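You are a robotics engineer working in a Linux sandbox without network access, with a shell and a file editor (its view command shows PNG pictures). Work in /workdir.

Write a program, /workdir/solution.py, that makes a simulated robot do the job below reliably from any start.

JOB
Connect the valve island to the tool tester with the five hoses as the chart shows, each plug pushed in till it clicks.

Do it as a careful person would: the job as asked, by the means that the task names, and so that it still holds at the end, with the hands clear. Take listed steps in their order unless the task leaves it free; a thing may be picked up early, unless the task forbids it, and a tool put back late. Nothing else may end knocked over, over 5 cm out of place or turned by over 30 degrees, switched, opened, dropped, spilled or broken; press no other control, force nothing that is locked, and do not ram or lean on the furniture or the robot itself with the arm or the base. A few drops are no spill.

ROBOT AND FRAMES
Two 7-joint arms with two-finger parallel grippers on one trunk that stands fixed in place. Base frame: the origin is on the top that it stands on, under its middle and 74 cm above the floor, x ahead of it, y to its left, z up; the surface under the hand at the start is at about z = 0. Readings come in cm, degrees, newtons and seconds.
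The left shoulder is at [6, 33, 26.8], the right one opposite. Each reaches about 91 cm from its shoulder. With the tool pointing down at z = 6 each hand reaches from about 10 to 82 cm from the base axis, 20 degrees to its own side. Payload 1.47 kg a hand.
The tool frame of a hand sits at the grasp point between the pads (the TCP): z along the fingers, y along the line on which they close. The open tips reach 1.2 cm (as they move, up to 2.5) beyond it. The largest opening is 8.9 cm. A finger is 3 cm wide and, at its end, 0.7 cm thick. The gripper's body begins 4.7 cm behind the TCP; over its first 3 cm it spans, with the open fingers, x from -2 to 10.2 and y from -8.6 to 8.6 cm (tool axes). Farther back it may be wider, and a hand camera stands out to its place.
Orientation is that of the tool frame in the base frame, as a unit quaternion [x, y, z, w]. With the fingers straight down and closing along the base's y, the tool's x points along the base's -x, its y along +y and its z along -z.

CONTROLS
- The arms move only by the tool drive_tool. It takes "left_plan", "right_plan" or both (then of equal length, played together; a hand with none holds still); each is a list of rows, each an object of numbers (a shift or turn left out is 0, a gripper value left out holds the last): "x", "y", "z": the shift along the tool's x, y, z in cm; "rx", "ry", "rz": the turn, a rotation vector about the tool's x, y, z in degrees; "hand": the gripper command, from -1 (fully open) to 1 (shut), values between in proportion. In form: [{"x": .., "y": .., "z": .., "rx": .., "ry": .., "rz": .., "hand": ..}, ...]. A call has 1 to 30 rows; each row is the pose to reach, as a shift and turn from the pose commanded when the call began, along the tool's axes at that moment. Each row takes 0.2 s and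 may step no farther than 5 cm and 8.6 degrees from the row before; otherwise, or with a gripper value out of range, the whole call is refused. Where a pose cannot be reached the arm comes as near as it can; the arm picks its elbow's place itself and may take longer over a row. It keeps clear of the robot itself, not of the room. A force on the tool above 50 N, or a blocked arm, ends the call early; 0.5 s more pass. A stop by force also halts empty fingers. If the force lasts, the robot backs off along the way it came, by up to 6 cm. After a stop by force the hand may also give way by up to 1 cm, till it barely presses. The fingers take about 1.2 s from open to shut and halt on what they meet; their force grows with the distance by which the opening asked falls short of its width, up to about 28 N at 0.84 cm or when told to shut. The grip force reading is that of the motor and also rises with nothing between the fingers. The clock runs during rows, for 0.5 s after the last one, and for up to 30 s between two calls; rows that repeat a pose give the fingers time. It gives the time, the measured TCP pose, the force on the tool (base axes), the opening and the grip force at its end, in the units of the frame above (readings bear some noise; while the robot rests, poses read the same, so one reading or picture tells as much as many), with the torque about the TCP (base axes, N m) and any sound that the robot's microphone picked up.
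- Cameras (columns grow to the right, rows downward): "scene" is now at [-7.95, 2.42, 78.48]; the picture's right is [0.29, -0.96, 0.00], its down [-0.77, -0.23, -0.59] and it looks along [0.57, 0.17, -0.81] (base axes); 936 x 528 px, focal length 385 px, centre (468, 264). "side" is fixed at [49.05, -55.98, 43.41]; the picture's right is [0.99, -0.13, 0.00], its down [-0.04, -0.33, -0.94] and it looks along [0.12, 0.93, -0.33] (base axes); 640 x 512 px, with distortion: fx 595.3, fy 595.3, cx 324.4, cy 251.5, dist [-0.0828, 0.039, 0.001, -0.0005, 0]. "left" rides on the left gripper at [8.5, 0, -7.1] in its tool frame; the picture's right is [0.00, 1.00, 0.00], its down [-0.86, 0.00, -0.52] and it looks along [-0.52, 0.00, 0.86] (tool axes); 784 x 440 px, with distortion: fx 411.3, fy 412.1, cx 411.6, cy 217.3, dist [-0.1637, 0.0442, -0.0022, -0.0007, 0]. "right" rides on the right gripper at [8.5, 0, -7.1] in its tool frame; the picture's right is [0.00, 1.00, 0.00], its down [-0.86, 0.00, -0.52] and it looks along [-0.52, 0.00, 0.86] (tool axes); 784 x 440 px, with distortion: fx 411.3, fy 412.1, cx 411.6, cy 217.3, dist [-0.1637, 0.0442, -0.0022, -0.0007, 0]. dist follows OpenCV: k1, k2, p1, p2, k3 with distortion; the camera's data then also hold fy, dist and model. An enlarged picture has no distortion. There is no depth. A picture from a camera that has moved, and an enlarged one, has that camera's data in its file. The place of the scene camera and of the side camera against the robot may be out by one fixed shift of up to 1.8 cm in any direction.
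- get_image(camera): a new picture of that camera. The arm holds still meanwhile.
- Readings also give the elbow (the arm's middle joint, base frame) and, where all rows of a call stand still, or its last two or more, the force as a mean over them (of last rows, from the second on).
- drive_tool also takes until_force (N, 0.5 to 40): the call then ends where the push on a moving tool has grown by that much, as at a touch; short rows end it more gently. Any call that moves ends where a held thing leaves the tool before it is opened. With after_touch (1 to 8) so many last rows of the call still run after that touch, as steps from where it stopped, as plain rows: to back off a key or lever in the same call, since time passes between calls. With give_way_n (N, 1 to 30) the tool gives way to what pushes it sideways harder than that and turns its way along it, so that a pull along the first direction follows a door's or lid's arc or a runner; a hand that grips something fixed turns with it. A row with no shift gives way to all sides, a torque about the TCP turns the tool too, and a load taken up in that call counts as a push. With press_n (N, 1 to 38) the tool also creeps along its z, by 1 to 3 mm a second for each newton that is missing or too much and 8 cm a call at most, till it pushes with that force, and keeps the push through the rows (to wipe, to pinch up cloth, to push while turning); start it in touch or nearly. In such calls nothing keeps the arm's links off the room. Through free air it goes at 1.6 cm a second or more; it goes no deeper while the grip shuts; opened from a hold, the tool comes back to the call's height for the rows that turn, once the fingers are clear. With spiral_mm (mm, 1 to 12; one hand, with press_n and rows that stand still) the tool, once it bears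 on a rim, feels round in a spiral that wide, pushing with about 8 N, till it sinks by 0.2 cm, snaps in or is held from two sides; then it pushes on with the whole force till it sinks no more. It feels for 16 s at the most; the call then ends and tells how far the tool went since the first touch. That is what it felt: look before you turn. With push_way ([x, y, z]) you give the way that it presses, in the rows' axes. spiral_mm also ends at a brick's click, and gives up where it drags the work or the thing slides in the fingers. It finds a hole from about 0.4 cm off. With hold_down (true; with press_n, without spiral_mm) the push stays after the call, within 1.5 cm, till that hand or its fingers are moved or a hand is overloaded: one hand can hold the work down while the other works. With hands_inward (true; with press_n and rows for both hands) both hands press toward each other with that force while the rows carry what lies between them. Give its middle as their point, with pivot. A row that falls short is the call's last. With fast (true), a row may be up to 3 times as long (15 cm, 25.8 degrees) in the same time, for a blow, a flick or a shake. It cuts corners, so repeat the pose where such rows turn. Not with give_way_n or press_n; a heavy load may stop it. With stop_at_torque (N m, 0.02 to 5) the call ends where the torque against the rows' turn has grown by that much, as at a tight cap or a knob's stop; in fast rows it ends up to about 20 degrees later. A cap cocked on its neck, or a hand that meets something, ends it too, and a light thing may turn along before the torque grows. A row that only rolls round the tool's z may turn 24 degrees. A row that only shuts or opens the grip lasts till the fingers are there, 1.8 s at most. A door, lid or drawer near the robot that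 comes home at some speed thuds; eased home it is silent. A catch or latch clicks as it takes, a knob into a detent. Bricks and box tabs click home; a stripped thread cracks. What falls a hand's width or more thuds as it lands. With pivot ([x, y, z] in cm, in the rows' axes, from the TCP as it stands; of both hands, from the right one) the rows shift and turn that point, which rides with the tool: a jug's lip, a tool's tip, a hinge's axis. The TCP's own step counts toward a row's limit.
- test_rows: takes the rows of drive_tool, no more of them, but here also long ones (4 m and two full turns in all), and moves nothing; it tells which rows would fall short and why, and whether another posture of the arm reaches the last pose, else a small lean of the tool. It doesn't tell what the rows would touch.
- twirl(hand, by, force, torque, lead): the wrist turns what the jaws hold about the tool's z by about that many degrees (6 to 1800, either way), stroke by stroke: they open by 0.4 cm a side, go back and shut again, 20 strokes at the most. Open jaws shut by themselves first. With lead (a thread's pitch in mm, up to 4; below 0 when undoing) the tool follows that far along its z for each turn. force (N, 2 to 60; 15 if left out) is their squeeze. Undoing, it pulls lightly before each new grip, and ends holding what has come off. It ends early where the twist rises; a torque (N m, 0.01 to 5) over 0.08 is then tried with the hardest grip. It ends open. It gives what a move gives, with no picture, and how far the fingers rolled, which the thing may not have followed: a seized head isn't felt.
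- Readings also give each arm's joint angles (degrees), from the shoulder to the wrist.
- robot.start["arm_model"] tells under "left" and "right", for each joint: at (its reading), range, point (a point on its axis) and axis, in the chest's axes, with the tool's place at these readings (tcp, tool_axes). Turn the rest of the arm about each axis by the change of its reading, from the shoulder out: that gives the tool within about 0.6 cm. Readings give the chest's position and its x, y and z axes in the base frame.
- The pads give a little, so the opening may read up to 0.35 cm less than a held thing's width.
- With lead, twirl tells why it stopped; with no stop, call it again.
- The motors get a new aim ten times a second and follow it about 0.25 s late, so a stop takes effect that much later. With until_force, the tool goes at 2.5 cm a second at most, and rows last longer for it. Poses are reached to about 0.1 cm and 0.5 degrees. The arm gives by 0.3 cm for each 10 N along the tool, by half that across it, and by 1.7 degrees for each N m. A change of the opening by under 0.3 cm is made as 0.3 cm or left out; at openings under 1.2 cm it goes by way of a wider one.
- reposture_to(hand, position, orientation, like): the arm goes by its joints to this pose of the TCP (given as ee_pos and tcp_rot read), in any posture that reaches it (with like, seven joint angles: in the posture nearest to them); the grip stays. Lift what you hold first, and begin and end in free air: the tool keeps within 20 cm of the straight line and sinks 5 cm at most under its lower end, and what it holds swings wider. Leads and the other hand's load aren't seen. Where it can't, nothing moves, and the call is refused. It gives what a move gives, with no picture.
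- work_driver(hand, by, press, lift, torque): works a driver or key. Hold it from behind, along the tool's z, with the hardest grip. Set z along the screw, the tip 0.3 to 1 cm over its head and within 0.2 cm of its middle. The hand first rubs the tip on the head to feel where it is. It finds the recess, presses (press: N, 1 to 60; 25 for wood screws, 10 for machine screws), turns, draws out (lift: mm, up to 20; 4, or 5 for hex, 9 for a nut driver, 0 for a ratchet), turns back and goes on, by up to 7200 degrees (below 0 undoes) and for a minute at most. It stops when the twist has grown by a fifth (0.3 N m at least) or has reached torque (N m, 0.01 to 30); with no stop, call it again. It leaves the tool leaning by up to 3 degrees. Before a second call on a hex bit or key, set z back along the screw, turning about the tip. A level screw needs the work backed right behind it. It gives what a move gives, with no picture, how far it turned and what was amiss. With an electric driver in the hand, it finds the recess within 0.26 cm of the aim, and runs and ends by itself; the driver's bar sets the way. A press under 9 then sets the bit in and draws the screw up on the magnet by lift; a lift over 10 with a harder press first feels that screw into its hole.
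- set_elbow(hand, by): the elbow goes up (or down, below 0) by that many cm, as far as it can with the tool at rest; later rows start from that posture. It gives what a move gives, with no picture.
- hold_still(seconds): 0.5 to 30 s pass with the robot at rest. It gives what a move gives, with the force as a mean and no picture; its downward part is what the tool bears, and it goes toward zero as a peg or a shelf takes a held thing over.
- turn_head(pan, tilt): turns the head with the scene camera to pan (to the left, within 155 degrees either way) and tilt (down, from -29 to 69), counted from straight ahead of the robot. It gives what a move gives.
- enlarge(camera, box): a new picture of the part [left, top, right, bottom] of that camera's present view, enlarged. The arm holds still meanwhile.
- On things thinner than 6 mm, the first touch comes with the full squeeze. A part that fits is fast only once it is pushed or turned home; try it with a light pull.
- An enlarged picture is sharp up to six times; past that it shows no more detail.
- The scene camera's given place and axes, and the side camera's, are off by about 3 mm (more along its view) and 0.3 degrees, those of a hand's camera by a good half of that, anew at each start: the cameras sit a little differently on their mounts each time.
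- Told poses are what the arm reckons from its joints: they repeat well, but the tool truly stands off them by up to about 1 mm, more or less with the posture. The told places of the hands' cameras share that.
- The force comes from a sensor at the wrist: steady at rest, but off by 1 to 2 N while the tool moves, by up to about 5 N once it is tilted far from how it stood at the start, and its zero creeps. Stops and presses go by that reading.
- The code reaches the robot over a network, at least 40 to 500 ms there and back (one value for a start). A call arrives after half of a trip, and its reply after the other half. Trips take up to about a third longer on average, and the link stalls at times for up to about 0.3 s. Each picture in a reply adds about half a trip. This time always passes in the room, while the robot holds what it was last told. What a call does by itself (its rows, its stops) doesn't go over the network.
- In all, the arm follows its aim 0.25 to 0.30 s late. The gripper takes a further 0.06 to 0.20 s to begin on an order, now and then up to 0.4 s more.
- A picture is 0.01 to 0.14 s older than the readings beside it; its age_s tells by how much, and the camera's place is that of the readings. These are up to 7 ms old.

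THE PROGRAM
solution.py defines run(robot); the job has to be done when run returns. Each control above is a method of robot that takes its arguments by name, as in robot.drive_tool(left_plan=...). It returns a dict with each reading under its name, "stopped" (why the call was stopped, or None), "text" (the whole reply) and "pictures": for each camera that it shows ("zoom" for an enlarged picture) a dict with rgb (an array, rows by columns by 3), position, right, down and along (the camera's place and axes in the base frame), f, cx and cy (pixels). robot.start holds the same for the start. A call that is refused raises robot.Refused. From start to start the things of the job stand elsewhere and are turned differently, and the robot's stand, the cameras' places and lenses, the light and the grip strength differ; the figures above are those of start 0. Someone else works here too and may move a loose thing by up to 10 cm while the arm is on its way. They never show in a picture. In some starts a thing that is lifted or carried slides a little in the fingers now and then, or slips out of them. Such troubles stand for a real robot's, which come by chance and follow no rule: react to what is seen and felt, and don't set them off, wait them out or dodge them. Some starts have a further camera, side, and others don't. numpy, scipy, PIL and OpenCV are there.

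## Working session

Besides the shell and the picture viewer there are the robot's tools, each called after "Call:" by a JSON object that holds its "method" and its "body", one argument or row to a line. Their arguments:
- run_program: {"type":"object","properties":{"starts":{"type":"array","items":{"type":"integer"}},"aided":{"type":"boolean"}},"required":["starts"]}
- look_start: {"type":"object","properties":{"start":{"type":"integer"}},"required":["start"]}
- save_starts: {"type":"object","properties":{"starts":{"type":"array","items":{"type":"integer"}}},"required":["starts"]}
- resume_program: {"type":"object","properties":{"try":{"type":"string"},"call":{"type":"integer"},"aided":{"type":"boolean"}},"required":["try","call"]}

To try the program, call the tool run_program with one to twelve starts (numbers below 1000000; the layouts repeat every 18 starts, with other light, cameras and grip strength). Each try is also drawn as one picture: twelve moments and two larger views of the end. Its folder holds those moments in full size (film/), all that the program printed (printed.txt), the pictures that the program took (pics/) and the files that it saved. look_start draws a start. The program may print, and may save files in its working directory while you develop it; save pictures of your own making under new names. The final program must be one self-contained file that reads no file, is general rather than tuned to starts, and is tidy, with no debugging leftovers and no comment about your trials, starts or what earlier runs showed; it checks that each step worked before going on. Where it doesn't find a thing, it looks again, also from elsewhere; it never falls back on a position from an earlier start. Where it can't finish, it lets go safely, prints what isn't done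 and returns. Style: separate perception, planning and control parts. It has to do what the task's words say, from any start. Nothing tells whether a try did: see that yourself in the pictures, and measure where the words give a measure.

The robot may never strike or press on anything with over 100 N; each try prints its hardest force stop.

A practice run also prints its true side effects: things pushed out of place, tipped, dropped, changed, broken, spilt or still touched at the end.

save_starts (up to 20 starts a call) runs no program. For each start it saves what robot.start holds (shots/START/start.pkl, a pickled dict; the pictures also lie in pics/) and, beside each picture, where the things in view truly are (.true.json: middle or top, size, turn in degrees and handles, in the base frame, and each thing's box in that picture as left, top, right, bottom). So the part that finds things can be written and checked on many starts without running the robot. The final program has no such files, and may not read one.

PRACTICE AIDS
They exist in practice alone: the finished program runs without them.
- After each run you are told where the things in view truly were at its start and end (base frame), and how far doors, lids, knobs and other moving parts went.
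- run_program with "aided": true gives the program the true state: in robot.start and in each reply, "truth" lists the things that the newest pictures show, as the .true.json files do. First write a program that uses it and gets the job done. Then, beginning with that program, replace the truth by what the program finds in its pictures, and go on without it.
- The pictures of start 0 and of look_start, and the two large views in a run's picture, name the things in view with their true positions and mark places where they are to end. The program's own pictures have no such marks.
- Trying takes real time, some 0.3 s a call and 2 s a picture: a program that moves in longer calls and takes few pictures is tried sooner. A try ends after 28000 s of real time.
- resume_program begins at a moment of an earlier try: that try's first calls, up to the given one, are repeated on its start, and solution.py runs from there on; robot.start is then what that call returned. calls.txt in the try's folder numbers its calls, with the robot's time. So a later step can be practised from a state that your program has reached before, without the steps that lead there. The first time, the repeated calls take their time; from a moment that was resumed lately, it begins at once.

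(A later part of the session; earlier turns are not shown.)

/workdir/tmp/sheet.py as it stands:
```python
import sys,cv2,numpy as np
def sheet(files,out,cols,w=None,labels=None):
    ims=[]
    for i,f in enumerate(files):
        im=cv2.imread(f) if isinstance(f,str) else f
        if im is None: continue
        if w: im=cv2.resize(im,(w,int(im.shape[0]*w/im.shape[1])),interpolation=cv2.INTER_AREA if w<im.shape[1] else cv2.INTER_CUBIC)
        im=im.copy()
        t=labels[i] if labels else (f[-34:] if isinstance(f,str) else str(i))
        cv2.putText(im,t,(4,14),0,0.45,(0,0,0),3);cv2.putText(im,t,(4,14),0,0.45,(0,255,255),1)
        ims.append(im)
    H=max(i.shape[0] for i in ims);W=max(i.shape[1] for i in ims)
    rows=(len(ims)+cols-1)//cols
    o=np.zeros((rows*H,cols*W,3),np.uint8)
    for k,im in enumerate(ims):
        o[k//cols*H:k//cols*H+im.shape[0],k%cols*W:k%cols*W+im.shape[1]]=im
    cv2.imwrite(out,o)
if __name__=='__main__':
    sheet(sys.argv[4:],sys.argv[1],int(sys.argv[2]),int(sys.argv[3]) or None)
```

View /workdir/tmp/c.jpg

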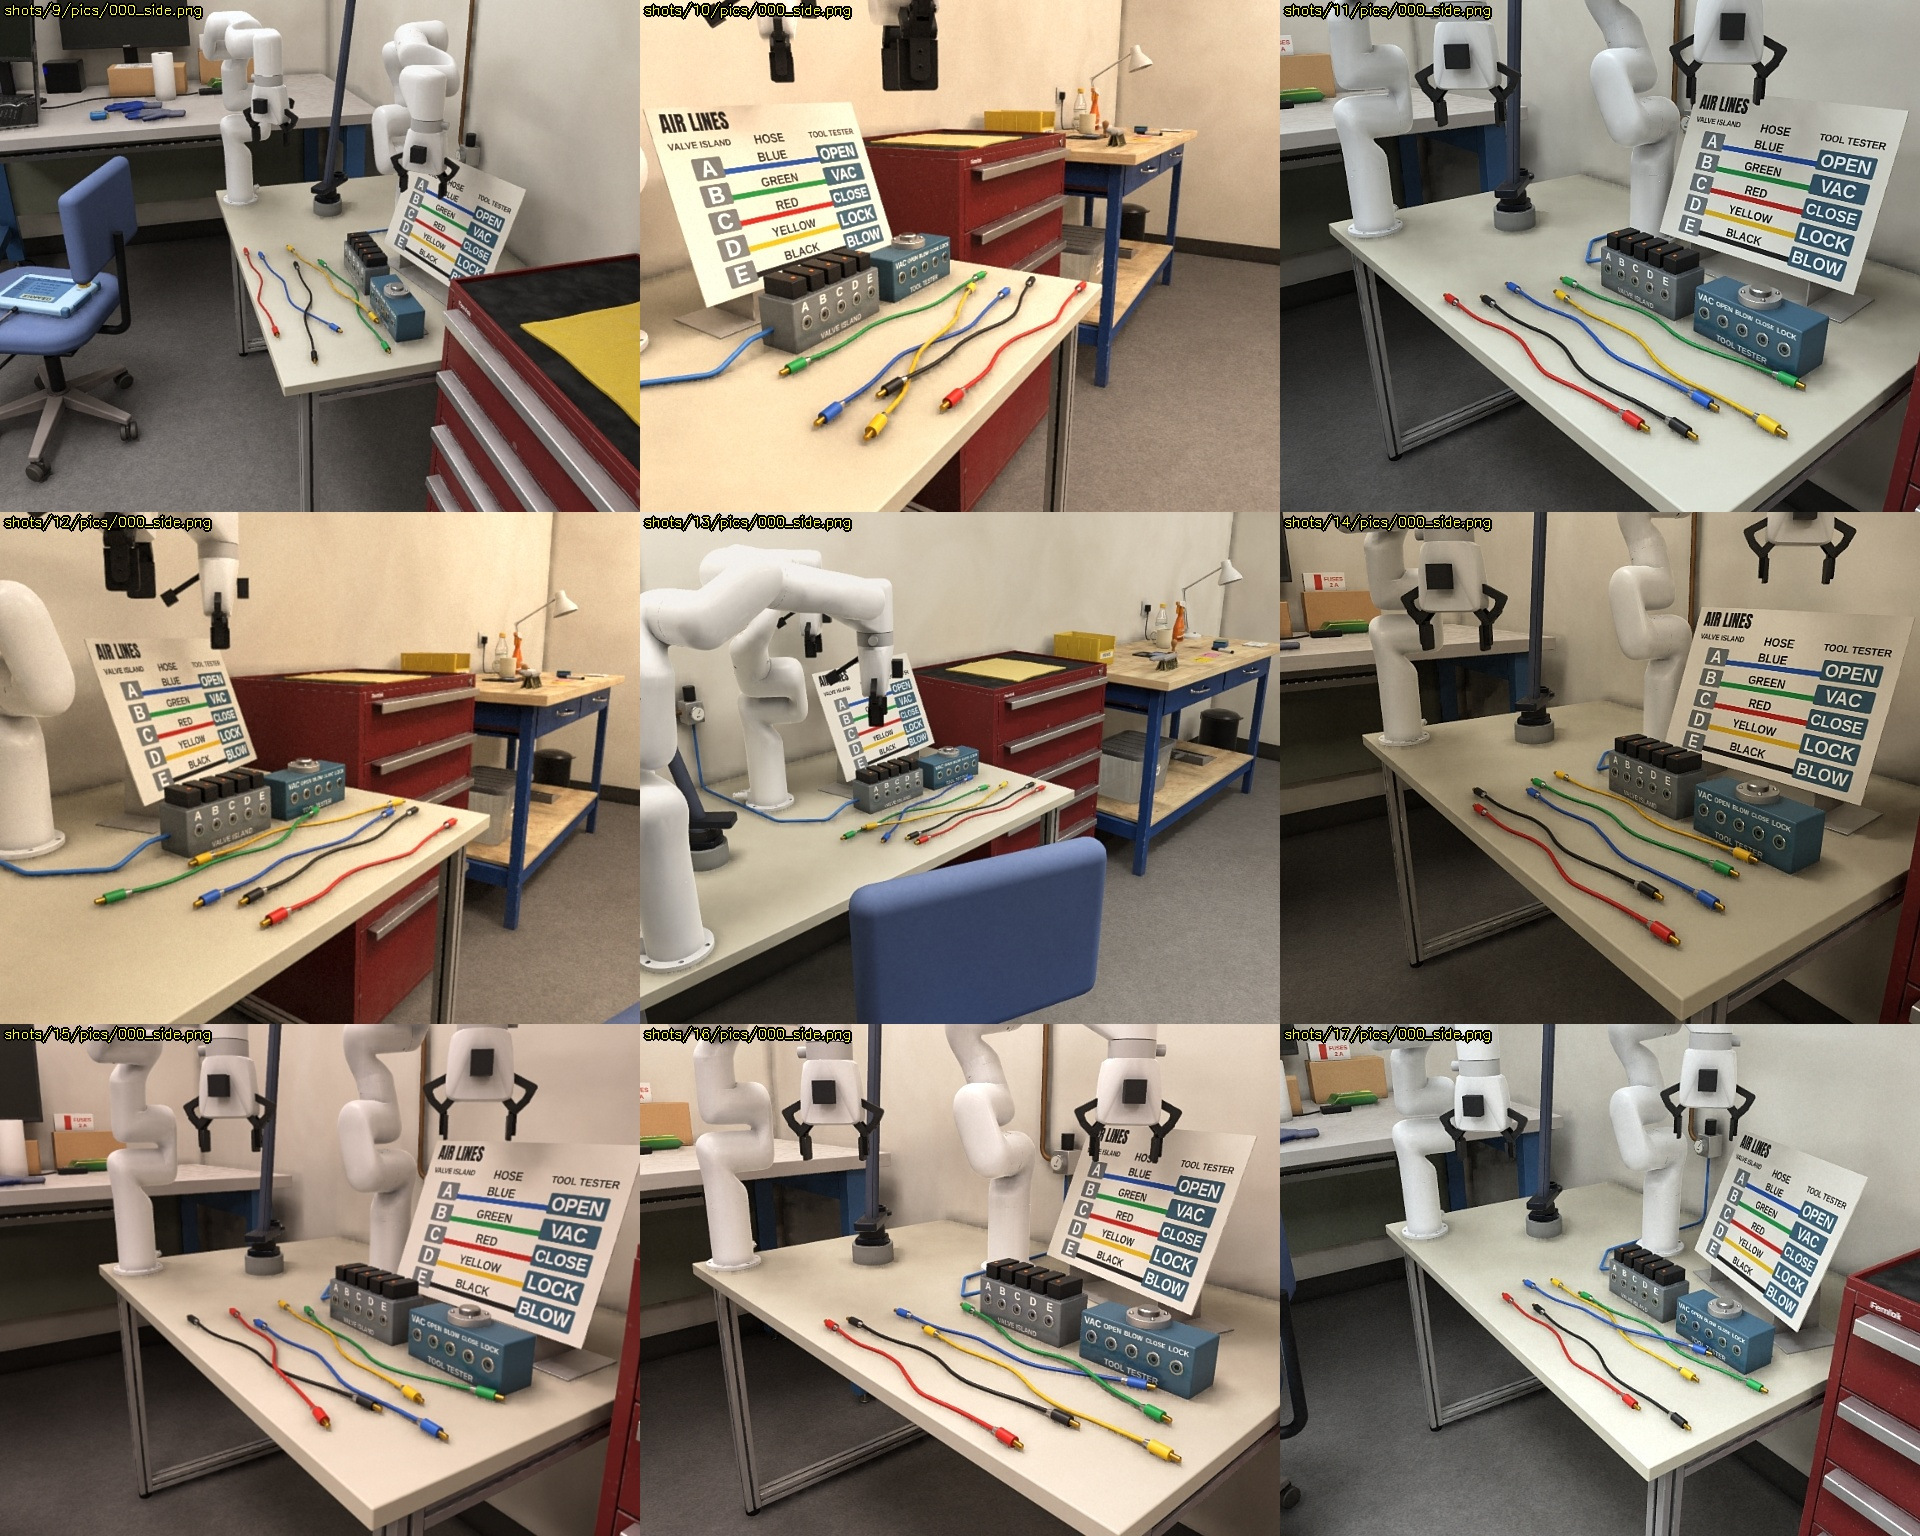

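```bash
cd /workdir; cat > tmp/ut.py <<'E'
import json,pickle,cv2,numpy as np
def load(path):
    c=json.load(open(path+'.json')); c={k:(np.array(v) if isinstance(v,list) else v) for k,v in c.items()}
    c['rgb']=cv2.imread(path+'.png')[:,:,::-1].copy(); return c
def KD(c):
    K=np.array([[c['f'],0,c['cx']],[0,c.get('fy',c['f']),c['cy']],[0,0,1.]]); return K,np.array(c.get('dist',np.zeros(5)),float)
def Rm(c): return np.array([c['right'],c['down'],c['along']],float)
def proj(c,P):
    P=np.atleast_2d(np.array(P,float)); K,D=KD(c); q=(P-c['position'])@Rm(c).T
    return cv2.projectPoints(q,np.zeros(3),np.zeros(3),K,D)[0][:,0]
def ray(c,p):
    K,D=KD(c); q=cv2.undistortPointsIter(np.array(p,float).reshape(-1,1,2),K,D,None,None,(3,50,1e-9))[:,0]
    d=np.c_[q,np.ones(len(q))]@Rm(c); return d/np.linalg.norm(d,axis=1)[:,None]
def onz(c,p,z):
    d=ray(c,p); return c['position']+d*((z-c['position'][2])/d[:,2])[:,None]
def tri(obs):
    A=np.zeros((3,3));b=np.zeros(3)
    for c,p in obs:
        d=ray(c,p)[0];M=np.eye(3)-np.outer(d,d);A+=M;b+=M@c['position']
    return np.linalg.solve(A,b)
def rect(c,o,ax,ay,w,h,s):
    X,Y=np.meshgrid((np.arange(int(w*s))+.5)/s,(np.arange(int(h*s))+.5)/s)
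    P=np.array(o)+X[...,None]*np.array(ax)+Y[...,None]*np.array(ay)
    m=proj(c,P.reshape(-1,3)).reshape(*X.shape,2).astype(np.float32)
    return cv2.remap(c['rgb'],m[...,0],m[...,1],cv2.INTER_CUBIC)
E
python3 - <<'E'
import sys;sys.path.insert(0,'tmp')
from ut import *;from sheet import sheet
import glob
ims=[]
for s in (0,2,4,8):
  for cam in('scene','side'):
    c=load(f'shots/{s}/pics/000_{cam}')
    t=[t for t in json.load(open(f'shots/{s}/pics/000_side.true.json'))['things'] if 'chart' in t['name']][0]
    a=np.radians(t['yaw']);e=np.array([np.cos(a),np.sin(a),0]);b=np.array([-np.sin(a),np.cos(a),0])
    im=c['rgb'][:,:,::-1].copy()
    for i in(-1,1):
      for j in(-1,1):
        for k in (-1,1):
          P=np.array(t['centre'])+i*e*t['size'][0]/2+j*b*t['size'][1]/2+k*np.array([0,0,t['size'][2]/2])
          cv2.circle(im,tuple(int(v) for v in proj(c,P)[0]),3,(255,0,255),-1)
    if cam=='scene': im=im[:512,50:690]
    ims.append(im); print(t)
sheet(ims,'tmp/a.jpg',4,480)
E
```

```text
{'name': 'air line chart', 'centre': [30.6, 54.4, 16.8], 'size': [42.0, 13.0, 33.6], 'yaw': 62.0, 'tilt': 0, 'foot_top_z': [0.0, 33.6], 'box': [25, 88, 236, 323]}
{'name': 'air line chart', 'centre': [30.6, 54.4, 16.8], 'size': [42.0, 13.0, 33.6], 'yaw': 62.0, 'tilt': 0, 'foot_top_z': [0.0, 33.6], 'box': [25, 88, 236, 323]}
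{'name': 'air line chart', 'centre': [31.6, 49.0, 16.8], 'size': [42.0, 13.0, 33.6], 'yaw': 45.0, 'tilt': 0, 'foot_top_z': [0.0, 33.6], 'box': [430, 94, 654, 366]}
{'name': 'air line chart', 'centre': [31.6, 49.0, 16.8], 'size': [42.0, 13.0, 33.6], 'yaw': 45.0, 'tilt': 0, 'foot_top_z': [0.0, 33.6], 'box': [430, 94, 654, 366]}
{'name': 'air line chart', 'centre': [30.2, 50.3, 16.8], 'size': [42.0, 13.0, 33.6], 'yaw': 54.0, 'tilt': 0, 'foot_top_z': [0.0, 33.6], 'box': [382, 101, 642, 341]}
{'name': 'air line chart', 'centre': [30.2, 50.3, 16.8], 'size': [42.0, 13.0, 33.6], 'yaw': 54.0, 'tilt': 0, 'foot_top_z': [0.0, 33.6], 'box': [382, 101, 642, 341]}
{'name': 'air line chart', 'centre': [30.7, 46.8, 16.8], 'size': [42.0, 13.0, 33.6], 'yaw': 47.0, 'tilt': 0, 'foot_top_z': [0.0, 33.6], 'box': [441, 90, 654, 356]}
{'name': 'air line chart', 'centre': [30.7, 46.8, 16.8], 'size': [42.0, 13.0, 33.6], 'yaw': 47.0, 'tilt': 0, 'foot_top_z': [0.0, 33.6], 'box': [441, 90, 654, 356]}
```

View /workdir/tmp/a.jpg

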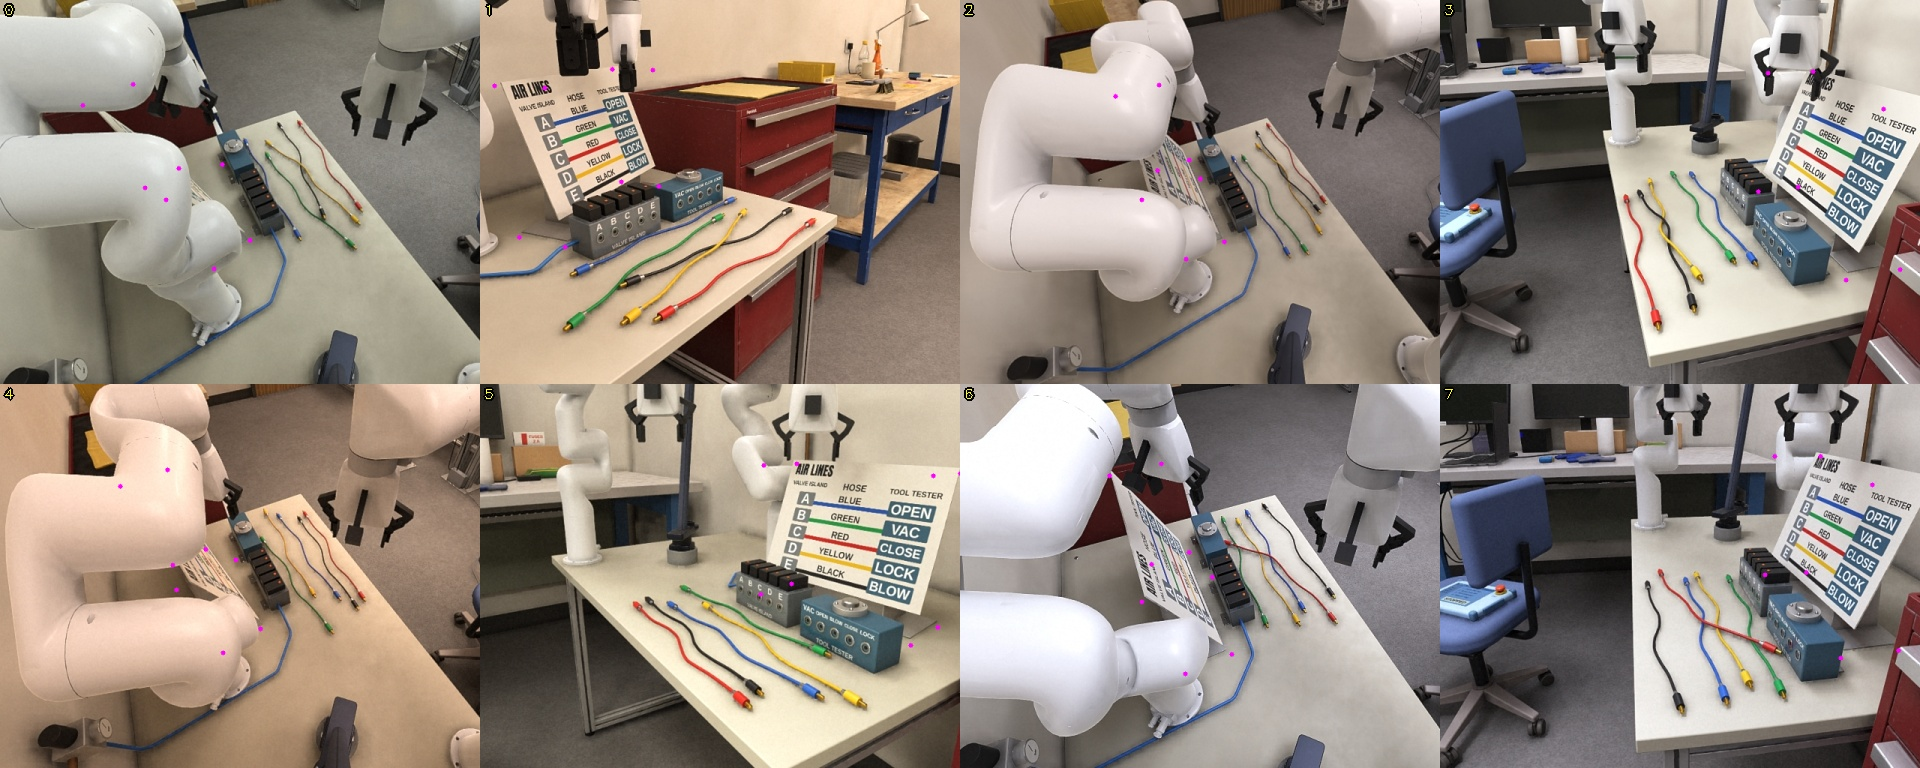

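```bash
cd /workdir; python3 - <<'E'
import sys;sys.path.insert(0,'tmp')
from ut import *;from sheet import sheet
a=cv2.imread('shots/8/pics/000_scene.png')[60:500,130:570]
b=cv2.imread('shots/8/pics/000_side.png')[0:440,200:640]
sheet([a,b],'tmp/a.jpg',2,880)
st=pickle.load(open('shots/8/start.pkl','rb'));print(st['left_joint angles'],st['left_elbow'])
for s in range(18):
    st=pickle.load(open(f'shots/{s}/start.pkl','rb'))
    t=[t for t in json.load(open(f'shots/{s}/pics/000_side.true.json'))['things'] if 'chart' in t['name']][0]
    a=np.radians(t['yaw']);e=np.array([np.cos(a),np.sin(a),0]);b=np.array([-np.sin(a),np.cos(a),0])
    P=np.array(t['centre'])-21*e+5*b
    print(s,st['left_joint angles'],P[:2].round(1),np.hypot(P[0]-6,P[1]-33).round(1),np.degrees(np.arctan2(P[1]-33,P[0]-6)).round())
E
```

```text
[-31.8, -34.5, 11.4, 120.9, 6.4, 93.1, 158.0] [-3.9, 25.58, 53.9]
0 [-55.2, -20.3, 25.8, 121.1, 8.9, 77.5, 147.1] [16.3 38.2] 11.6 27.0
1 [-55.4, -19.5, 27.4, 118.5, 9.0, 79.1, 149.0] [17.7 39.3] 13.3 28.0
2 [-47.5, -35.0, 26.2, 130.6, 14.8, 81.8, 152.3] [13.2 37.7] 8.6 33.0
3 [-63.7, -22.3, 31.8, 120.9, 11.8, 78.5, 143.7] [16.  48.2] 18.2 57.0
4 [-50.5, -40.6, 22.9, 127.8, 14.7, 90.5, 147.5] [13.8 36.2] 8.5 23.0
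5 [-49.8, -40.4, 23.2, 128.7, 14.9, 89.3, 148.2] [17.2 38.5] 12.5 26.0
6 [-39.1, -38.0, 11.7, 123.1, 7.2, 94.3, 150.7] [17.1 38.9] 12.6 28.0
7 [-52.6, -45.1, 25.1, 125.4, 17.6, 96.6, 147.7] [16.8 37.1] 11.5 21.0
8 [-31.8, -34.5, 11.4, 120.9, 6.4, 93.1, 158.0] [12.7 34.9] 7.0 15.0
9 [-48.4, -18.1, 19.9, 121.9, 6.2, 75.2, 149.1] [15.4 38.4] 10.9 30.0
10 [-51.1, -37.4, 21.7, 121.2, 13.0, 94.1, 147.3] [14.3 40.7] 11.3 43.0
11 [-54.7, -25.3, 28.6, 116.9, 11.9, 85.7, 150.6] [ 9.6 42.2] 9.9 69.0
12 [-58.6, -22.9, 23.9, 120.9, 9.3, 80.3, 142.1] [15.8 41.1] 12.7 40.0
13 [-99.5, -37.7, 18.2, 125.3, 11.0, 91.0, 95.3] [17.7 40.5] 13.9 33.0
14 [-49.6, -18.6, 10.7, 108.1, 3.4, 90.2, 140.6] [14.  40.9] 11.2 45.0
15 [-55.2, -15.7, 26.3, 111.1, 6.8, 83.1, 149.6] [18.9 43.6] 16.7 39.0
16 [-61.2, -22.3, 26.4, 124.6, 10.1, 75.8, 141.0] [ 6.3 50.8] 17.8 89.0
17 [-51.5, -24.0, 26.2, 112.5, 10.4, 89.3, 152.5] [13.4 52. ] 20.4 69.0
```

View /workdir/tmp/a.jpg

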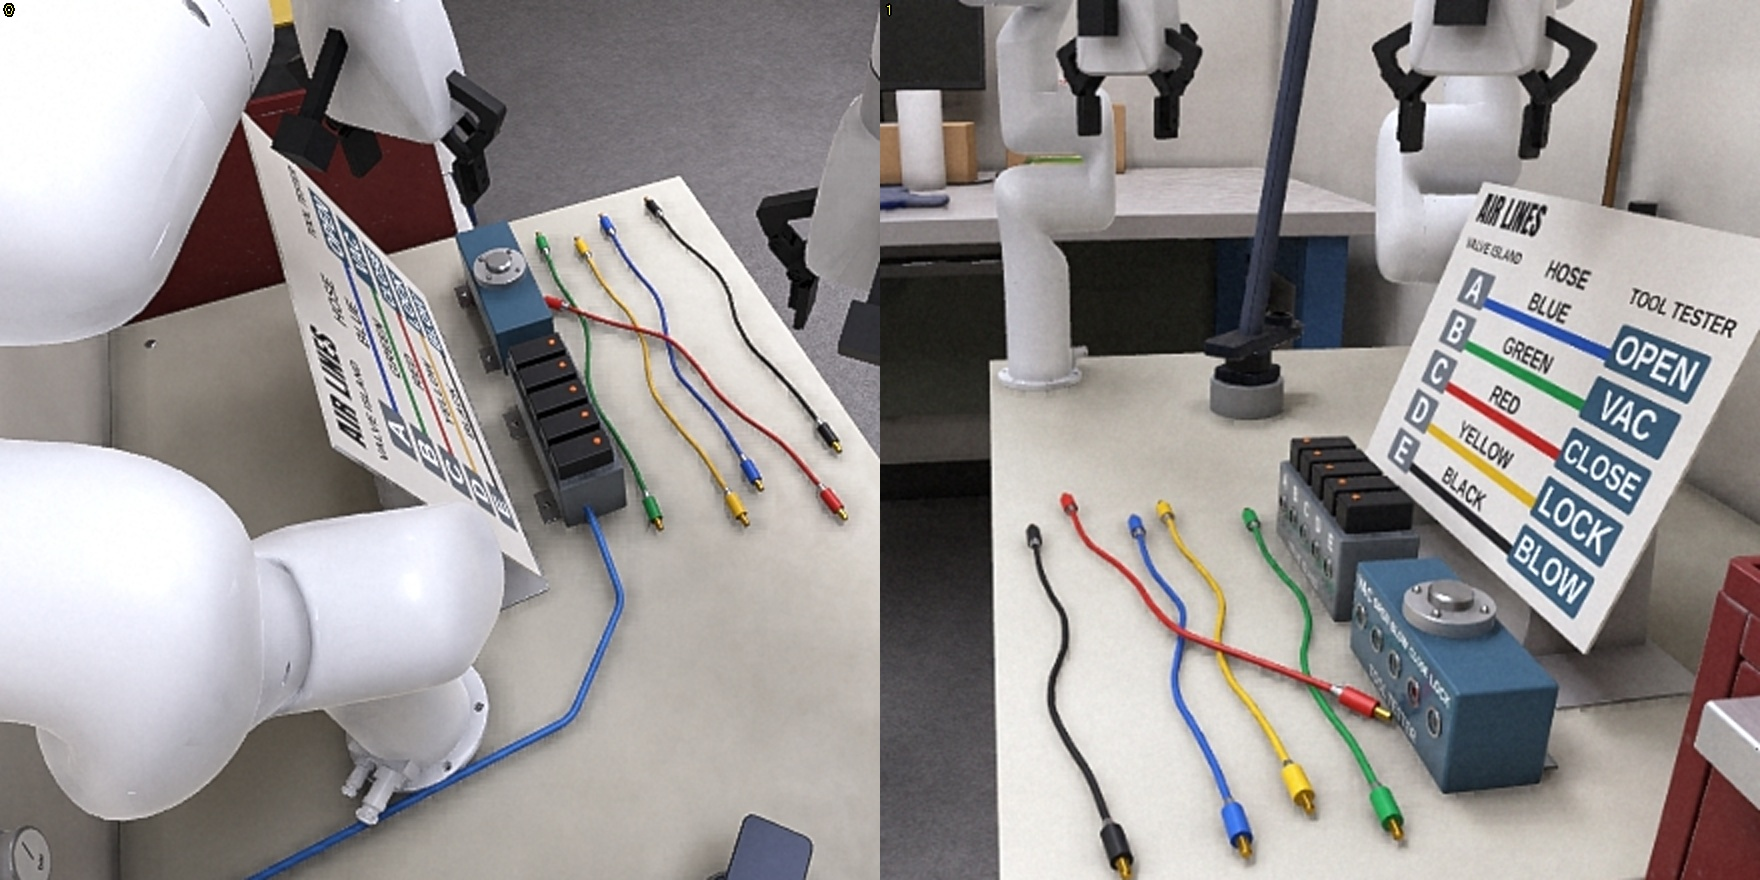

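```bash
cd /workdir; python3 - <<'E'
import sys;sys.path.insert(0,'tmp')
from ut import *
a=load('shots/8/pics/000_scene');b=load('shots/8/pics/000_side')
print(tri([(a,(295,281.5)),(b,(501.5,91.5))]), tri([(a,(400,347.5)),(b,(444,222.5))]),onz(a,(251.5,116.5),33.6))
print('tester corner',onz(b,(200+(1443-880)/2,792/2),0),onz(b,(200+(1345-880)/2,622/2),0),'island',onz(a,(130+625/2,60+508/2),0),onz(a,(130+568/2,60+527/2),0))
print('table',onz(a,(130+680/2,60+177/2),0),onz(a,(130+879/2,60+460/2),0),onz(a,(130+110/2,60+330/2),0),onz(b,(200+(991-880)/2,362/2),0))
st=pickle.load(open('shots/8/start.pkl','rb'));print(st['arm_model']['left'])
E
```

```text
[12.51721538 35.21403166 34.74072352] [19.85421247 28.18216718  7.38414196] [[42.01273133 67.53061055 33.6       ]]
tester corner [[61.22680539 54.17464459  0.        ]] [[44.1133096  38.30505432  0.        ]] island [[33.42212996 25.75071704  0.        ]] [[28.95993082 30.52113946  0.        ]]
table [[90.27162008 41.71812542  0.        ]] [[50.04520698  1.25092338  0.        ]] [[33.08696848 98.68858628  0.        ]] [[-3.39361429e-02 -4.81401570e+01  0.00000000e+00]]
{'at': [-31.81, -34.45, 11.39, 120.87, 6.44, 93.07, 158.0], 'range': [[-175.0, 175.0], [-116.0, 118.0], [-175.0, 175.0], [-3.0, 181.0], [-175.0, 175.0], [-95.0, 178.0], [-175.0, 175.0]], 'point': [[6.0, 33.0, 0.0], [6.0, 33.0, 0.0], [-8.09, 24.26, 24.16], [-3.93, 25.62, 27.08], [27.72, 37.49, 36.58], [27.72, 37.49, 36.58], [34.76, 40.34, 26.88]], 'axis': [[0.0, 0.0, -1.0], [-0.5272, 0.8498, 0.0], [0.4807, 0.2982, -0.8246], [-0.3784, 0.9189, 0.1118], [-0.9256, -0.3747, -0.053], [-0.3752, 0.9269, -0.0003], [0.0003, 0.0005, 1.0]], 'slides': [False, False, False, False, False, False, False], 'tcp': [34.75, 40.33, 11.9], 'tool_axes': [[-1.0, -0.0007, 0.0003], [-0.0007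, 1.0, -0.0005], [-0.0003, -0.0005, -1.0]]}
```

```bash
cd /workdir; cat > tmp/kin.py <<'E'
import numpy as np
from scipy.spatial.transform import Rotation as Rot
class Kin:
    def __init__(s,model,chest):
        s.at=np.array(model['at']);s.lim=np.array(model['range']);s.p=np.array(model['point'])+chest
        s.a=np.array(model['axis']);s.a/=np.linalg.norm(s.a,axis=1)[:,None]
        s.tcp=np.array(model['tcp'])+chest;s.R=Rot.from_matrix(np.array(model['tool_axes']).T).as_matrix()
    def chain(s,q):
        Rs=Rot.from_rotvec(s.a*np.radians(q-s.at)[:,None]).as_matrix()
        R=np.eye(3);t=np.zeros(3);P=[];A=[]
        for i in range(7):
            P.append(R@s.p[i]+t);A.append(R@s.a[i])
            t=R@(s.p[i]-Rs[i]@s.p[i])+t;R=R@Rs[i]
        return np.array(P),np.array(A),R@s.tcp+t,R@s.R
    def swivel(s,q):
        P,_,_,_=s.chain(q);w=P[5]-P[1];w/=np.linalg.norm(w);e=P[3]-P[1];e-=w*(e@w)
        up=np.array([0,0,1.])-w*w[2];up/=np.linalg.norm(up);r=np.cross(w,up)
        return np.degrees(np.arctan2(e@r,e@up))
    def ik(s,pos,R,sw,q):
        q=np.array(q,float)
        for it in range(80):
            P,A,p,Rc=s.chain(q);w=s.swivel(q)
            e=np.r_[pos-p,30*Rot.from_matrix(R@Rc.T).as_rotvec(),20*np.radians(sw-w)]
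            if np.abs(e).max()<.01: return q,True
            J=np.zeros((7,7));J[:3]=np.cross(A,p-P).T;J[3:6]=30*A.T
            for i in range(4):
                d=q.copy();d[i]+=.01;J[6,i]=20*(s.swivel(d)-w)/.01
            dq=np.degrees(np.linalg.solve(J.T@J+1*np.eye(7),J.T@e));q+=dq*min(1,15/np.abs(dq).max())
        return q,False
def tool(yaw,pitch=0,roll=0):
    """yaw: heading of tool x; pitch: lean toward +x; roll about heading"""
    R0=np.array([[1,0,0],[0,-1,0],[0,0,-1.]])
    return (Rot.from_euler('z',yaw,degrees=True)*Rot.from_euler('x',roll,degrees=True)*Rot.from_euler('y',pitch,degrees=True)).as_matrix()@R0
def un(u,n,z): return np.array([(u+n)/2**.5,(u-n)/2**.5,z])
E
python3 - <<'E'
import sys;sys.path.insert(0,'tmp')
from kin import *;import pickle
np.set_printoptions(precision=1,suppress=True,linewidth=200)
st=pickle.load(open('shots/0/start.pkl','rb'))
k=Kin(st['arm_model']['left'],np.array([0,0,26.8]))
print(k.swivel(k.at),k.chain(k.at)[2:], -tool(-45,12,20)[:,2])
for name,p,R in [('lock',un(79,7.5,6),tool(-45,12,0)),('lock r',un(79,7.5,6),tool(-45,12,25)),('A',un(44,8,6),tool(-45,12)),('E',un(57,8,6),tool(-45,12)),('near',un(25,20,3),tool(45,12)),('far',un(45,20,3),tool(225,12)),('far2',un(42,10,3),tool(225,12)),('far3',un(42,30,3),tool(225,12)),('hi',un(45,20,30),tool(-45,12))]:
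  for sw in (0,30,60):
    q,ok=k.ik(p,R,sw,[10,10,0,80,0,70,0 if 'far' not in name else -100]);P,A,_,_=k.chain(q)
    d=(P[2]-P[1]);d/=np.linalg.norm(d)
    E=np.array([6.5,2.2,6.8])+np.linspace(0,.5,20)[:,None]*np.array([7.3,-7,-27])
    dist=np.linalg.norm(E-np.outer(np.clip(E@d,7,30),d),axis=1).min()
    print(name,sw,ok,q,'el',P[3],'wr',P[5],round(dist,1))
E
```

```text
11.947865833900156 (array([41.1, 49.1, 31.3]), array([[-1.,  0.,  0.],
       [ 0.,  1., -0.],
       [-0., -0., -1.]])) [-0.1 -0.4  0.9]
lock 0 True [-14.2  36.6   0.   93.3 -12.3  56.9 -51.8] el [27.  38.3 47.2] wr [57.3 46.  31.1] 1.5
lock 30 True [ 20.1  46.1 -43.8  92.8  22.9  59.1 -73.5] el [29.6 28.3 44.4] wr [58.1 43.3 30.6] 4.1
lock 60 True [ 34.6  66.  -71.1  90.1  52.2  72.6 -88.9] el [31.4 21.5 37.2] wr [59.3 41.7 30.2] 5.3
lock r 0 True [-12.6  27.9   0.  113.3 -47.1  32.9 -16. ] el [23.9 37.  50.2] wr [50.7 43.  28.4] 2.9
lock r 30 True [ 35.4  40.9 -49.7 116.3  11.3  23.6 -55.7] el [26.1 23.7 46.7] wr [50.3 38.4 26. ] 5.5
lock r 60 True [ 51.9  65.9 -71.3 112.   58.7  39.6 -85.7] el [26.8 14.5 37.2] wr [52.3 35.2 24.8] 7.2
A 0 True [ 16.6  -2.8   0.2 150.3  -8.2  43.4 -21.7] el [ 9.6 31.9 56.3] wr [33.5 24.7 31.6] 7.1
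A 30 True [113.3  29.7 -93.1 148.8  32.3  49.6 -52.9] el [ 5.2 17.8 52.4] wr [32.9 20.7 31.1] 9.6
A 60 True [110.4  59.3 -92.3 145.5  57.3  69.6 -71.8] el [ 2.2  7.6 41.9] wr [33.6 18.4 30.6] 11.8
E 0 True [  1.1   9.5   0.1 135.  -11.8  44.8 -34.8] el [16.  32.8 54.8] wr [42.2 32.3 31.4] 5.7
E 30 True [ 73.5  31.4 -72.6 133.9  29.   49.2 -65.4] el [15.5 18.5 51. ] wr [42.5 28.3 30.8] 7.9
E 60 True [ 80.7  60.  -84.6 130.7  56.3  67.9 -84.4] el [15.3  8.6 41. ] wr [43.7 26.2 30.3] 9.7
near 0 True [ 45.4   9.1   0.1 144.4  25.5  28.9  67.8] el [12.9 26.  54.9] wr [28.5 10.2 27.7] 6.5
near 30 True [117.9  31.6 -72.3 140.2  62.2  49.1  42.8] el [ 2.6 15.9 50.9] wr [27.9  7.  28.3] 9.9
near 60 True [125.4  60.3 -84.6 138.3  80.3  74.6  34.8] el [-4.6  9.  40.9] wr [28.1  5.9 28.4] 12.5
far 0 True [ 23.1  12.6   0.  140.4 -27.3  24.9 -87.2] el [16.6 28.5 54.2] wr [37.2 19.7 27.2] 5.8
far 30 True [  94.9   33.5  -64.9  139.2   40.3   28.8 -136.4] el [ 9.2 14.6 50. ] wr [34.8 14.  26. ] 9.2
far 60 True [ 106.4   61.9  -78.8  135.4   70.8   51.9 -154.9] el [ 3.5  6.3 39.7] wr [35.3 11.6 25.7] 11.7
far2 0 True [ 19.3  -2.4   0.4 160.8 -34.   19.6 -83.3] el [ 9.8 31.6 56.3] wr [28.4 25.  27.3] 7.1
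far2 30 True [ -56.9  -30.1   94.4  159.2   48.4   24.5 -142. ] el [ 2.2 17.6 52. ] wr [25.7 18.2 25.9] 9.9
far2 60 True [ 125.2   60.2  -85.5  155.6   75.7   50.  -159. ] el [-4.5  9.  41. ] wr [26.3 16.  25.7] 12.5
far3 0 True [ 31.6  24.7   0.  121.1 -21.6  33.3 -85.4] el [20.5 24.1 51.2] wr [42.4 10.6 27.3] 5.4
far3 30 True [  83.3   39.2  -52.2  120.3   31.8   36.  -122.7] el [12.6 12.6 47.5] wr [39.9  6.5 26.3] 8.9
far3 60 True [  98.6   64.4  -73.8  116.7   64.3   55.5 -141.5] el [ 6.9  5.5 38.1] wr [39.8  4.1 25.9] 11.3
hi 0 True [ 21.4  -0.6   2.1 104.2  -4.4  87.6 -20.9] el [10.6 31.  56.2] wr [42.8 17.  55.6] 6.9
hi 30 True [107.5  24.4 -98.1 103.6  16.7  90.1 -39.9] el [ 7.5 20.5 53.8] wr [42.1 14.6 55.3] 8.9
hi 60 True [  98.4   48.2 -105.8  101.6   35.9  100.4  -56.9] el [ 7.9 11.6 47.4] wr [42.2 12.4 55. ] 10.4
```

```bash
cd /workdir; cat > tmp/base.py <<'E'
import time
np.set_printoptions(precision=2,suppress=True,linewidth=200)
class Arm:
    def __init__(s,robot,hand):
        s.robot=robot;s.hand=hand;s.r=robot.start
        s.k=Kin(robot.start['arm_model'][hand],np.array([0,0,26.8]))
    @property
    def pos(s): return np.array(s.r[s.hand+'_ee_pos'])
    @property
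    def R(s): return Rot.from_quat(s.r[s.hand+'_tcp_rot']).as_matrix()
    @property
    def q(s): return np.array(s.r[s.hand+'_joint angles'])
    def log(s,t=''):
        r=s.r;h=s.hand
        print(t,h,'t',r['time'],'p',s.pos,'q',s.q,'sw %.0f'%s.k.swivel(s.q),'F',r[h+'_wrist_force'],'w',r[h+'_width'],r[h+'_finger_force'],r['stopped'],[k for k in r if 'sound' in k and print(r[k])],list(r.get('pictures',{})),flush=True)
    def move(s,pos,R=None,grip=None,step=3,turn=7,hold=0,**kw):
        R=s.R if R is None else R
        while True:
            d=s.R.T@(np.array(pos)-s.pos);w=Rot.from_matrix(s.R.T@R).as_rotvec(degrees=True)
            n=int(max(1,np.ceil(np.linalg.norm(d)/step),np.ceil(np.linalg.norm(w)/turn)))
            rows=[dict(zip(('x','y','z','rx','ry','rz'),map(float,np.r_[d,w]*min(i,n)/n))) for i in range(1,min(n+hold,30)+1)]
            if grip is not None:
                for r in rows:r['hand']=grip
            s.r=s.robot.drive_tool(**{s.hand+'_plan':rows},**kw);s.log('move')
            if n<=30 or s.r['stopped']:return s.r
    def grip(s,g):
        s.r=s.robot.drive_tool(**{s.hand+'_plan':[{'hand':g}]});s.log('grip')
    def repost(s,pos,R,sw,seed):
        q,ok=s.k.ik(np.array(pos,float),R,sw,seed);print('ik',ok,q)
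        s.r=s.robot.reposture_to(hand=s.hand,position=[float(v) for v in pos],orientation=[float(v) for v in Rot.from_matrix(R).as_quat()],like=[float(v) for v in q]);s.log('repost')
E
cat > tmp/e1.py <<'E'
def run(robot):
    L=Arm(robot,'left');R=Arm(robot,'right')
    R.move([35,-25,35]); print(R.r['text'])
    L.move([*L.pos[:2],42]);L.move(un(48,18,42))
    L.repost(un(50,20,35),tool(-45,12),45,[80,40,-80,110,30,80,-50])
    robot.get_image(camera='left');robot.get_image(camera='scene');robot.get_image(camera='side')
    L.move(un(60,18,25),tool(-45,12));robot.get_image(camera='left')
    L.move(un(60,15,22),tool(-45,45));robot.get_image(camera='left')
    L.move(un(50,11,9),tool(-45,12));robot.get_image(camera='left')
    robot.enlarge(camera='left',box=[250,100,570,280])
    L.grip(0.7);robot.get_image(camera='left')
    L.move(un(72,11,9),tool(-45,12));robot.get_image(camera='left')
    robot.get_image(camera='scene');robot.get_image(camera='side')
    L.move(un(50,20,20),tool(-45,12));
    L.move(un(35,20,15),tool(45,12));robot.get_image(camera='left')
    L.move(un(45,20,15),tool(-45,12))
    L.move(un(45,20,15),tool(225,12));robot.get_image(camera='left')
E
cat tmp/kin.py tmp/base.py tmp/e1.py > solution.py
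```

```text
(no output)
```

Call:
{"method": "run_program", "body": {
  "starts": [0]
}}

```text
start 0: the program ran to its end; ended at 38 s after 26 calls; force stops 0; side effects: none; picture: runs/002_start0/film.png
truly, at the start (base frame, cm): blue hose middle [48.4, 36.0, 0.4]; blue hose plug middle [32.3, 19.8, 0.7], turned 134.0 degrees; blue hose plug middle [65.0, 51.7, 0.7], turned 130.0 degrees; green hose middle [46.1, 23.0, 0.4]; green hose plug middle [33.9, 3.7, 0.7], turned 148.0 degrees; green hose plug middle [60.5, 40.8, 0.7], turned 135.0 degrees; red hose middle [64.4, 19.7, 0.4]; red hose plug middle [47.7, 4.1, 0.7], turned 133.0 degrees; red hose plug middle [81.3, 35.1, 0.7], turned 133.0 degrees; yellow hose middle [55.3, 23.1, 0.5]; yellow hose plug middle [42.5, 4.1, 0.7], turned 143.0 degrees; yellow hose plug middle [66.7, 42.8, 0.7], turned 151.0 degrees; black hose middle [60.4, 28.0, 0.4]; black hose plug middle [41.9, 14.6, 0.7], turned -55.0 degrees; black hose plug middle [77.8, 42.6, 0.7], turned -47.0 degrees; air line chart middle [30.6, 54.4, 16.8], turned 62.0 degrees
truly, at the end (base frame, cm): blue hose middle [48.4, 36.0, 0.4]; blue hose plug middle [32.3, 19.8, 0.7], turned 134.0 degrees; blue hose plug middle [65.0, 51.7, 0.7], turned 130.0 degrees; green hose middle [46.1, 23.0, 0.4]; green hose plug middle [33.9, 3.7, 0.7], turned 148.0 degrees; green hose plug middle [60.5, 40.8, 0.7], turned 135.0 degrees; red hose middle [64.4, 19.7, 0.4]; red hose plug middle [47.7, 4.1, 0.7], turned 133.0 degrees; red hose plug middle [81.3, 35.1, 0.7], turned 133.0 degrees; yellow hose middle [55.3, 23.1, 0.5]; yellow hose plug middle [42.5, 4.1, 0.7], turned 143.0 degrees; yellow hose plug middle [66.7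, 42.8, 0.7], turned 151.0 degrees; black hose middle [60.4, 28.0, 0.4]; black hose plug middle [41.9, 14.6, 0.7], turned -55.0 degrees; black hose plug middle [77.8, 42.6, 0.7], turned -47.0 degrees; air line chart middle [30.6, 54.4, 16.8], turned 62.0 degrees
   -6.    87.1 -157.6] sw 11 F [-0.1, 0.2, -0.2] w 8.88 0.0 None [] []
time: 2.6
left_ee_pos: [41.15, 49.1, 31.32]
left_tcp_rot: [0.001, 1.0, 0.0, 0.0]
left_wrist_force: [0.1, 0.1, 0.0]
left_torque: [-0.02, 0.01, 0.0]
left_width: 8.88
left_finger_force: 0.0
left_joint angles: [-55.2, -20.3, 25.7, 121.1, 8.9, 77.5, 147.1]
left_elbow: [4.6, 27.0, 55.9]
right_ee_pos: [34.93, -24.97, 34.99]
right_tcp_rot: [0.0, 1.0, 0.002, 0.0]
right_wrist_force: [-0.1, 0.2, -0.2]
right_torque: [-0.03, -0.02, 0.0]
right_width: 8.88
right_finger_force: 0.0
right_joint angles: [31.0, -35.2, -10.8, 127.7, -6.0, 87.1, -157.6]
right_elbow: [-4.39, -40.41, 53.71]
right joints allow a turn about the tool's z of: [360.0, -100.0]
chest position: [-0.02, -0.0, 26.8]
chest axes: [[1.0, -0.0001, 0.0], [0.0001, 1.0, 0.0], [0.0, 0.0, 1.0]]
head pan, tilt: [16.7, 53.7]
move left t 4.1 p [41.05 49.12 41.98] q [-55.4 -17.1  24.3 101.    7.   94.6 148.5] sw 11 F [0.1, 0.1, -0.3] w 8.88 0.0 None [] []
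move left t 6.7 p [46.79 21.18 41.97] q [-69.  -26.5  63.1  92.5  23.6  99.4 175.5] sw 37 F [0.3, 0.2, 0.0] w 8.88 0.0 None [] []
ik True [ 88.44  34.18 -96.1   89.4   24.53 101.34 -52.55]
repost left t 12.0 p [49.48 21.22 34.97] q [ 89.   31.3 -94.2  89.7  22.2 100.3 -50.5] sw 41 F [0.0, 0.0, 0.0] w 8.88 0.1 None [] []
move left t 14.2 p [55.19 29.73 25.01] q [ 69.7  36.2 -81.3  96.5  25.3  85.6 -60.6] sw 41 F [0.1, 0.1, 0.2] w 8.88 0.0 None [] []
move left t 16.0 p [53.06 31.9  22.03] q [ 57.4  54.9 -71.7  79.2  13.1 105.1 -60.6] sw 54 F [0.2, 0.3, 0.0] w 8.88 0.1 None [] []
move left t 18.8 p [43.23 27.38  9.01] q [ 96.2  36.2 -86.9 135.6  34.6  58.6 -60.7] sw 37 F [-0.2, 0.3, 0.3] w 8.88 0.0 None [] []
grip left t 21.8 p [43.12 27.46  9.01] q [ 96.5  36.1 -87.2 135.9  34.6  58.5 -60.7] sw 37 F [0.1, 0.1, 0.2] w 1.37 0.0 None [] []
move left t 24.2 p [58.78 43.14  9.11] q [ 43.4  48.1 -63.6 101.2  35.6  65.2 -76.4] sw 42 F [0.2, 0.2, -0.2] w 1.37 0.0 None [] []
move left t 27.4 p [49.33 21.12 19.97] q [ 91.5  34.2 -86.4 111.8  26.5  77.4 -50.4] sw 38 F [0.3, 0.3, -0.2] w 1.37 0.1 None [] []
move left t 30.6 p [38.92 10.62 14.93] q [ 116.4   52.  -101.9  131.1   59.9   83.8   30.4] sw 56 F [-0.2, 0.1, -0.2] w 1.37 0.0 None [] []
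move left t 34.1 p [46.05 17.69 15.01] q [ 98.4  37.9 -85.8 119.6  32.8  72.5 -49.2] sw 40 F [-0.1, 0.1, -0.4] w 1.37 0.1 None [] []
move left t 37.3 p [45.86 17.62 14.98] q [ 128.5   19.1 -104.3  137.5   10.6   43.2 -118.4] sw 20 F [0.4, 0.2, -0.2] w 1.37 0.1 None [] []
```

```bash
cd /workdir; ls -R runs | head -60; cat runs/002_start0/calls.txt | head -30; python3 tmp/sheet.py tmp/a.jpg 2 0 runs/002_start0/pics/0*[1-9]*_{left,zoom}.png
```

```text
runs:
002_start0

runs/002_start0:
calls.txt
film
film.png
pics
printed.txt
solution.py

runs/002_start0/film:
00_0s.png
01_7s.png
02_12s.png
03_12s.png
04_12s.png
05_19s.png
06_24s.png
07_25s.png
08_31s.png
09_31s.png
10_37s.png
11_38s.png

runs/002_start0/pics:
000_left.json
000_left.png
000_right.json
000_right.png
000_scene.json
000_scene.png
000_side.json
000_side.png
007_left.json
007_left.png
008_scene.json
008_scene.png
009_side.json
009_side.png
011_left.json
011_left.png
013_left.json
013_left.png
016_left.json
016_left.png
017_zoom.json
017_zoom.png
019_left.json
019_left.png
022_left.json
022_left.png
023_scene.json
023_scene.png
024_side.json
024_side.png
028_left.json
028_left.png
032_left.json
032_left.png
1 2.6 s drive_tool
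2 4.1 s drive_tool
3 6.7 s drive_tool
4 12.0 s reposture_to
5 12.1 s get_image
6 12.3 s get_image
7 12.5 s get_image
8 14.2 s drive_tool
9 14.3 s get_image
10 16.0 s drive_tool
11 16.1 s get_image
12 18.8 s drive_tool
13 18.9 s get_image
14 19.1 s enlarge
15 21.8 s drive_tool
16 21.9 s get_image
17 24.2 s drive_tool
18 24.4 s get_image
19 24.5 s get_image
20 24.7 s get_image
21 27.4 s drive_tool
22 30.6 s drive_tool
23 30.8 s get_image
24 34.1 s drive_tool
25 37.3 s drive_tool
26 37.4 s get_image
```

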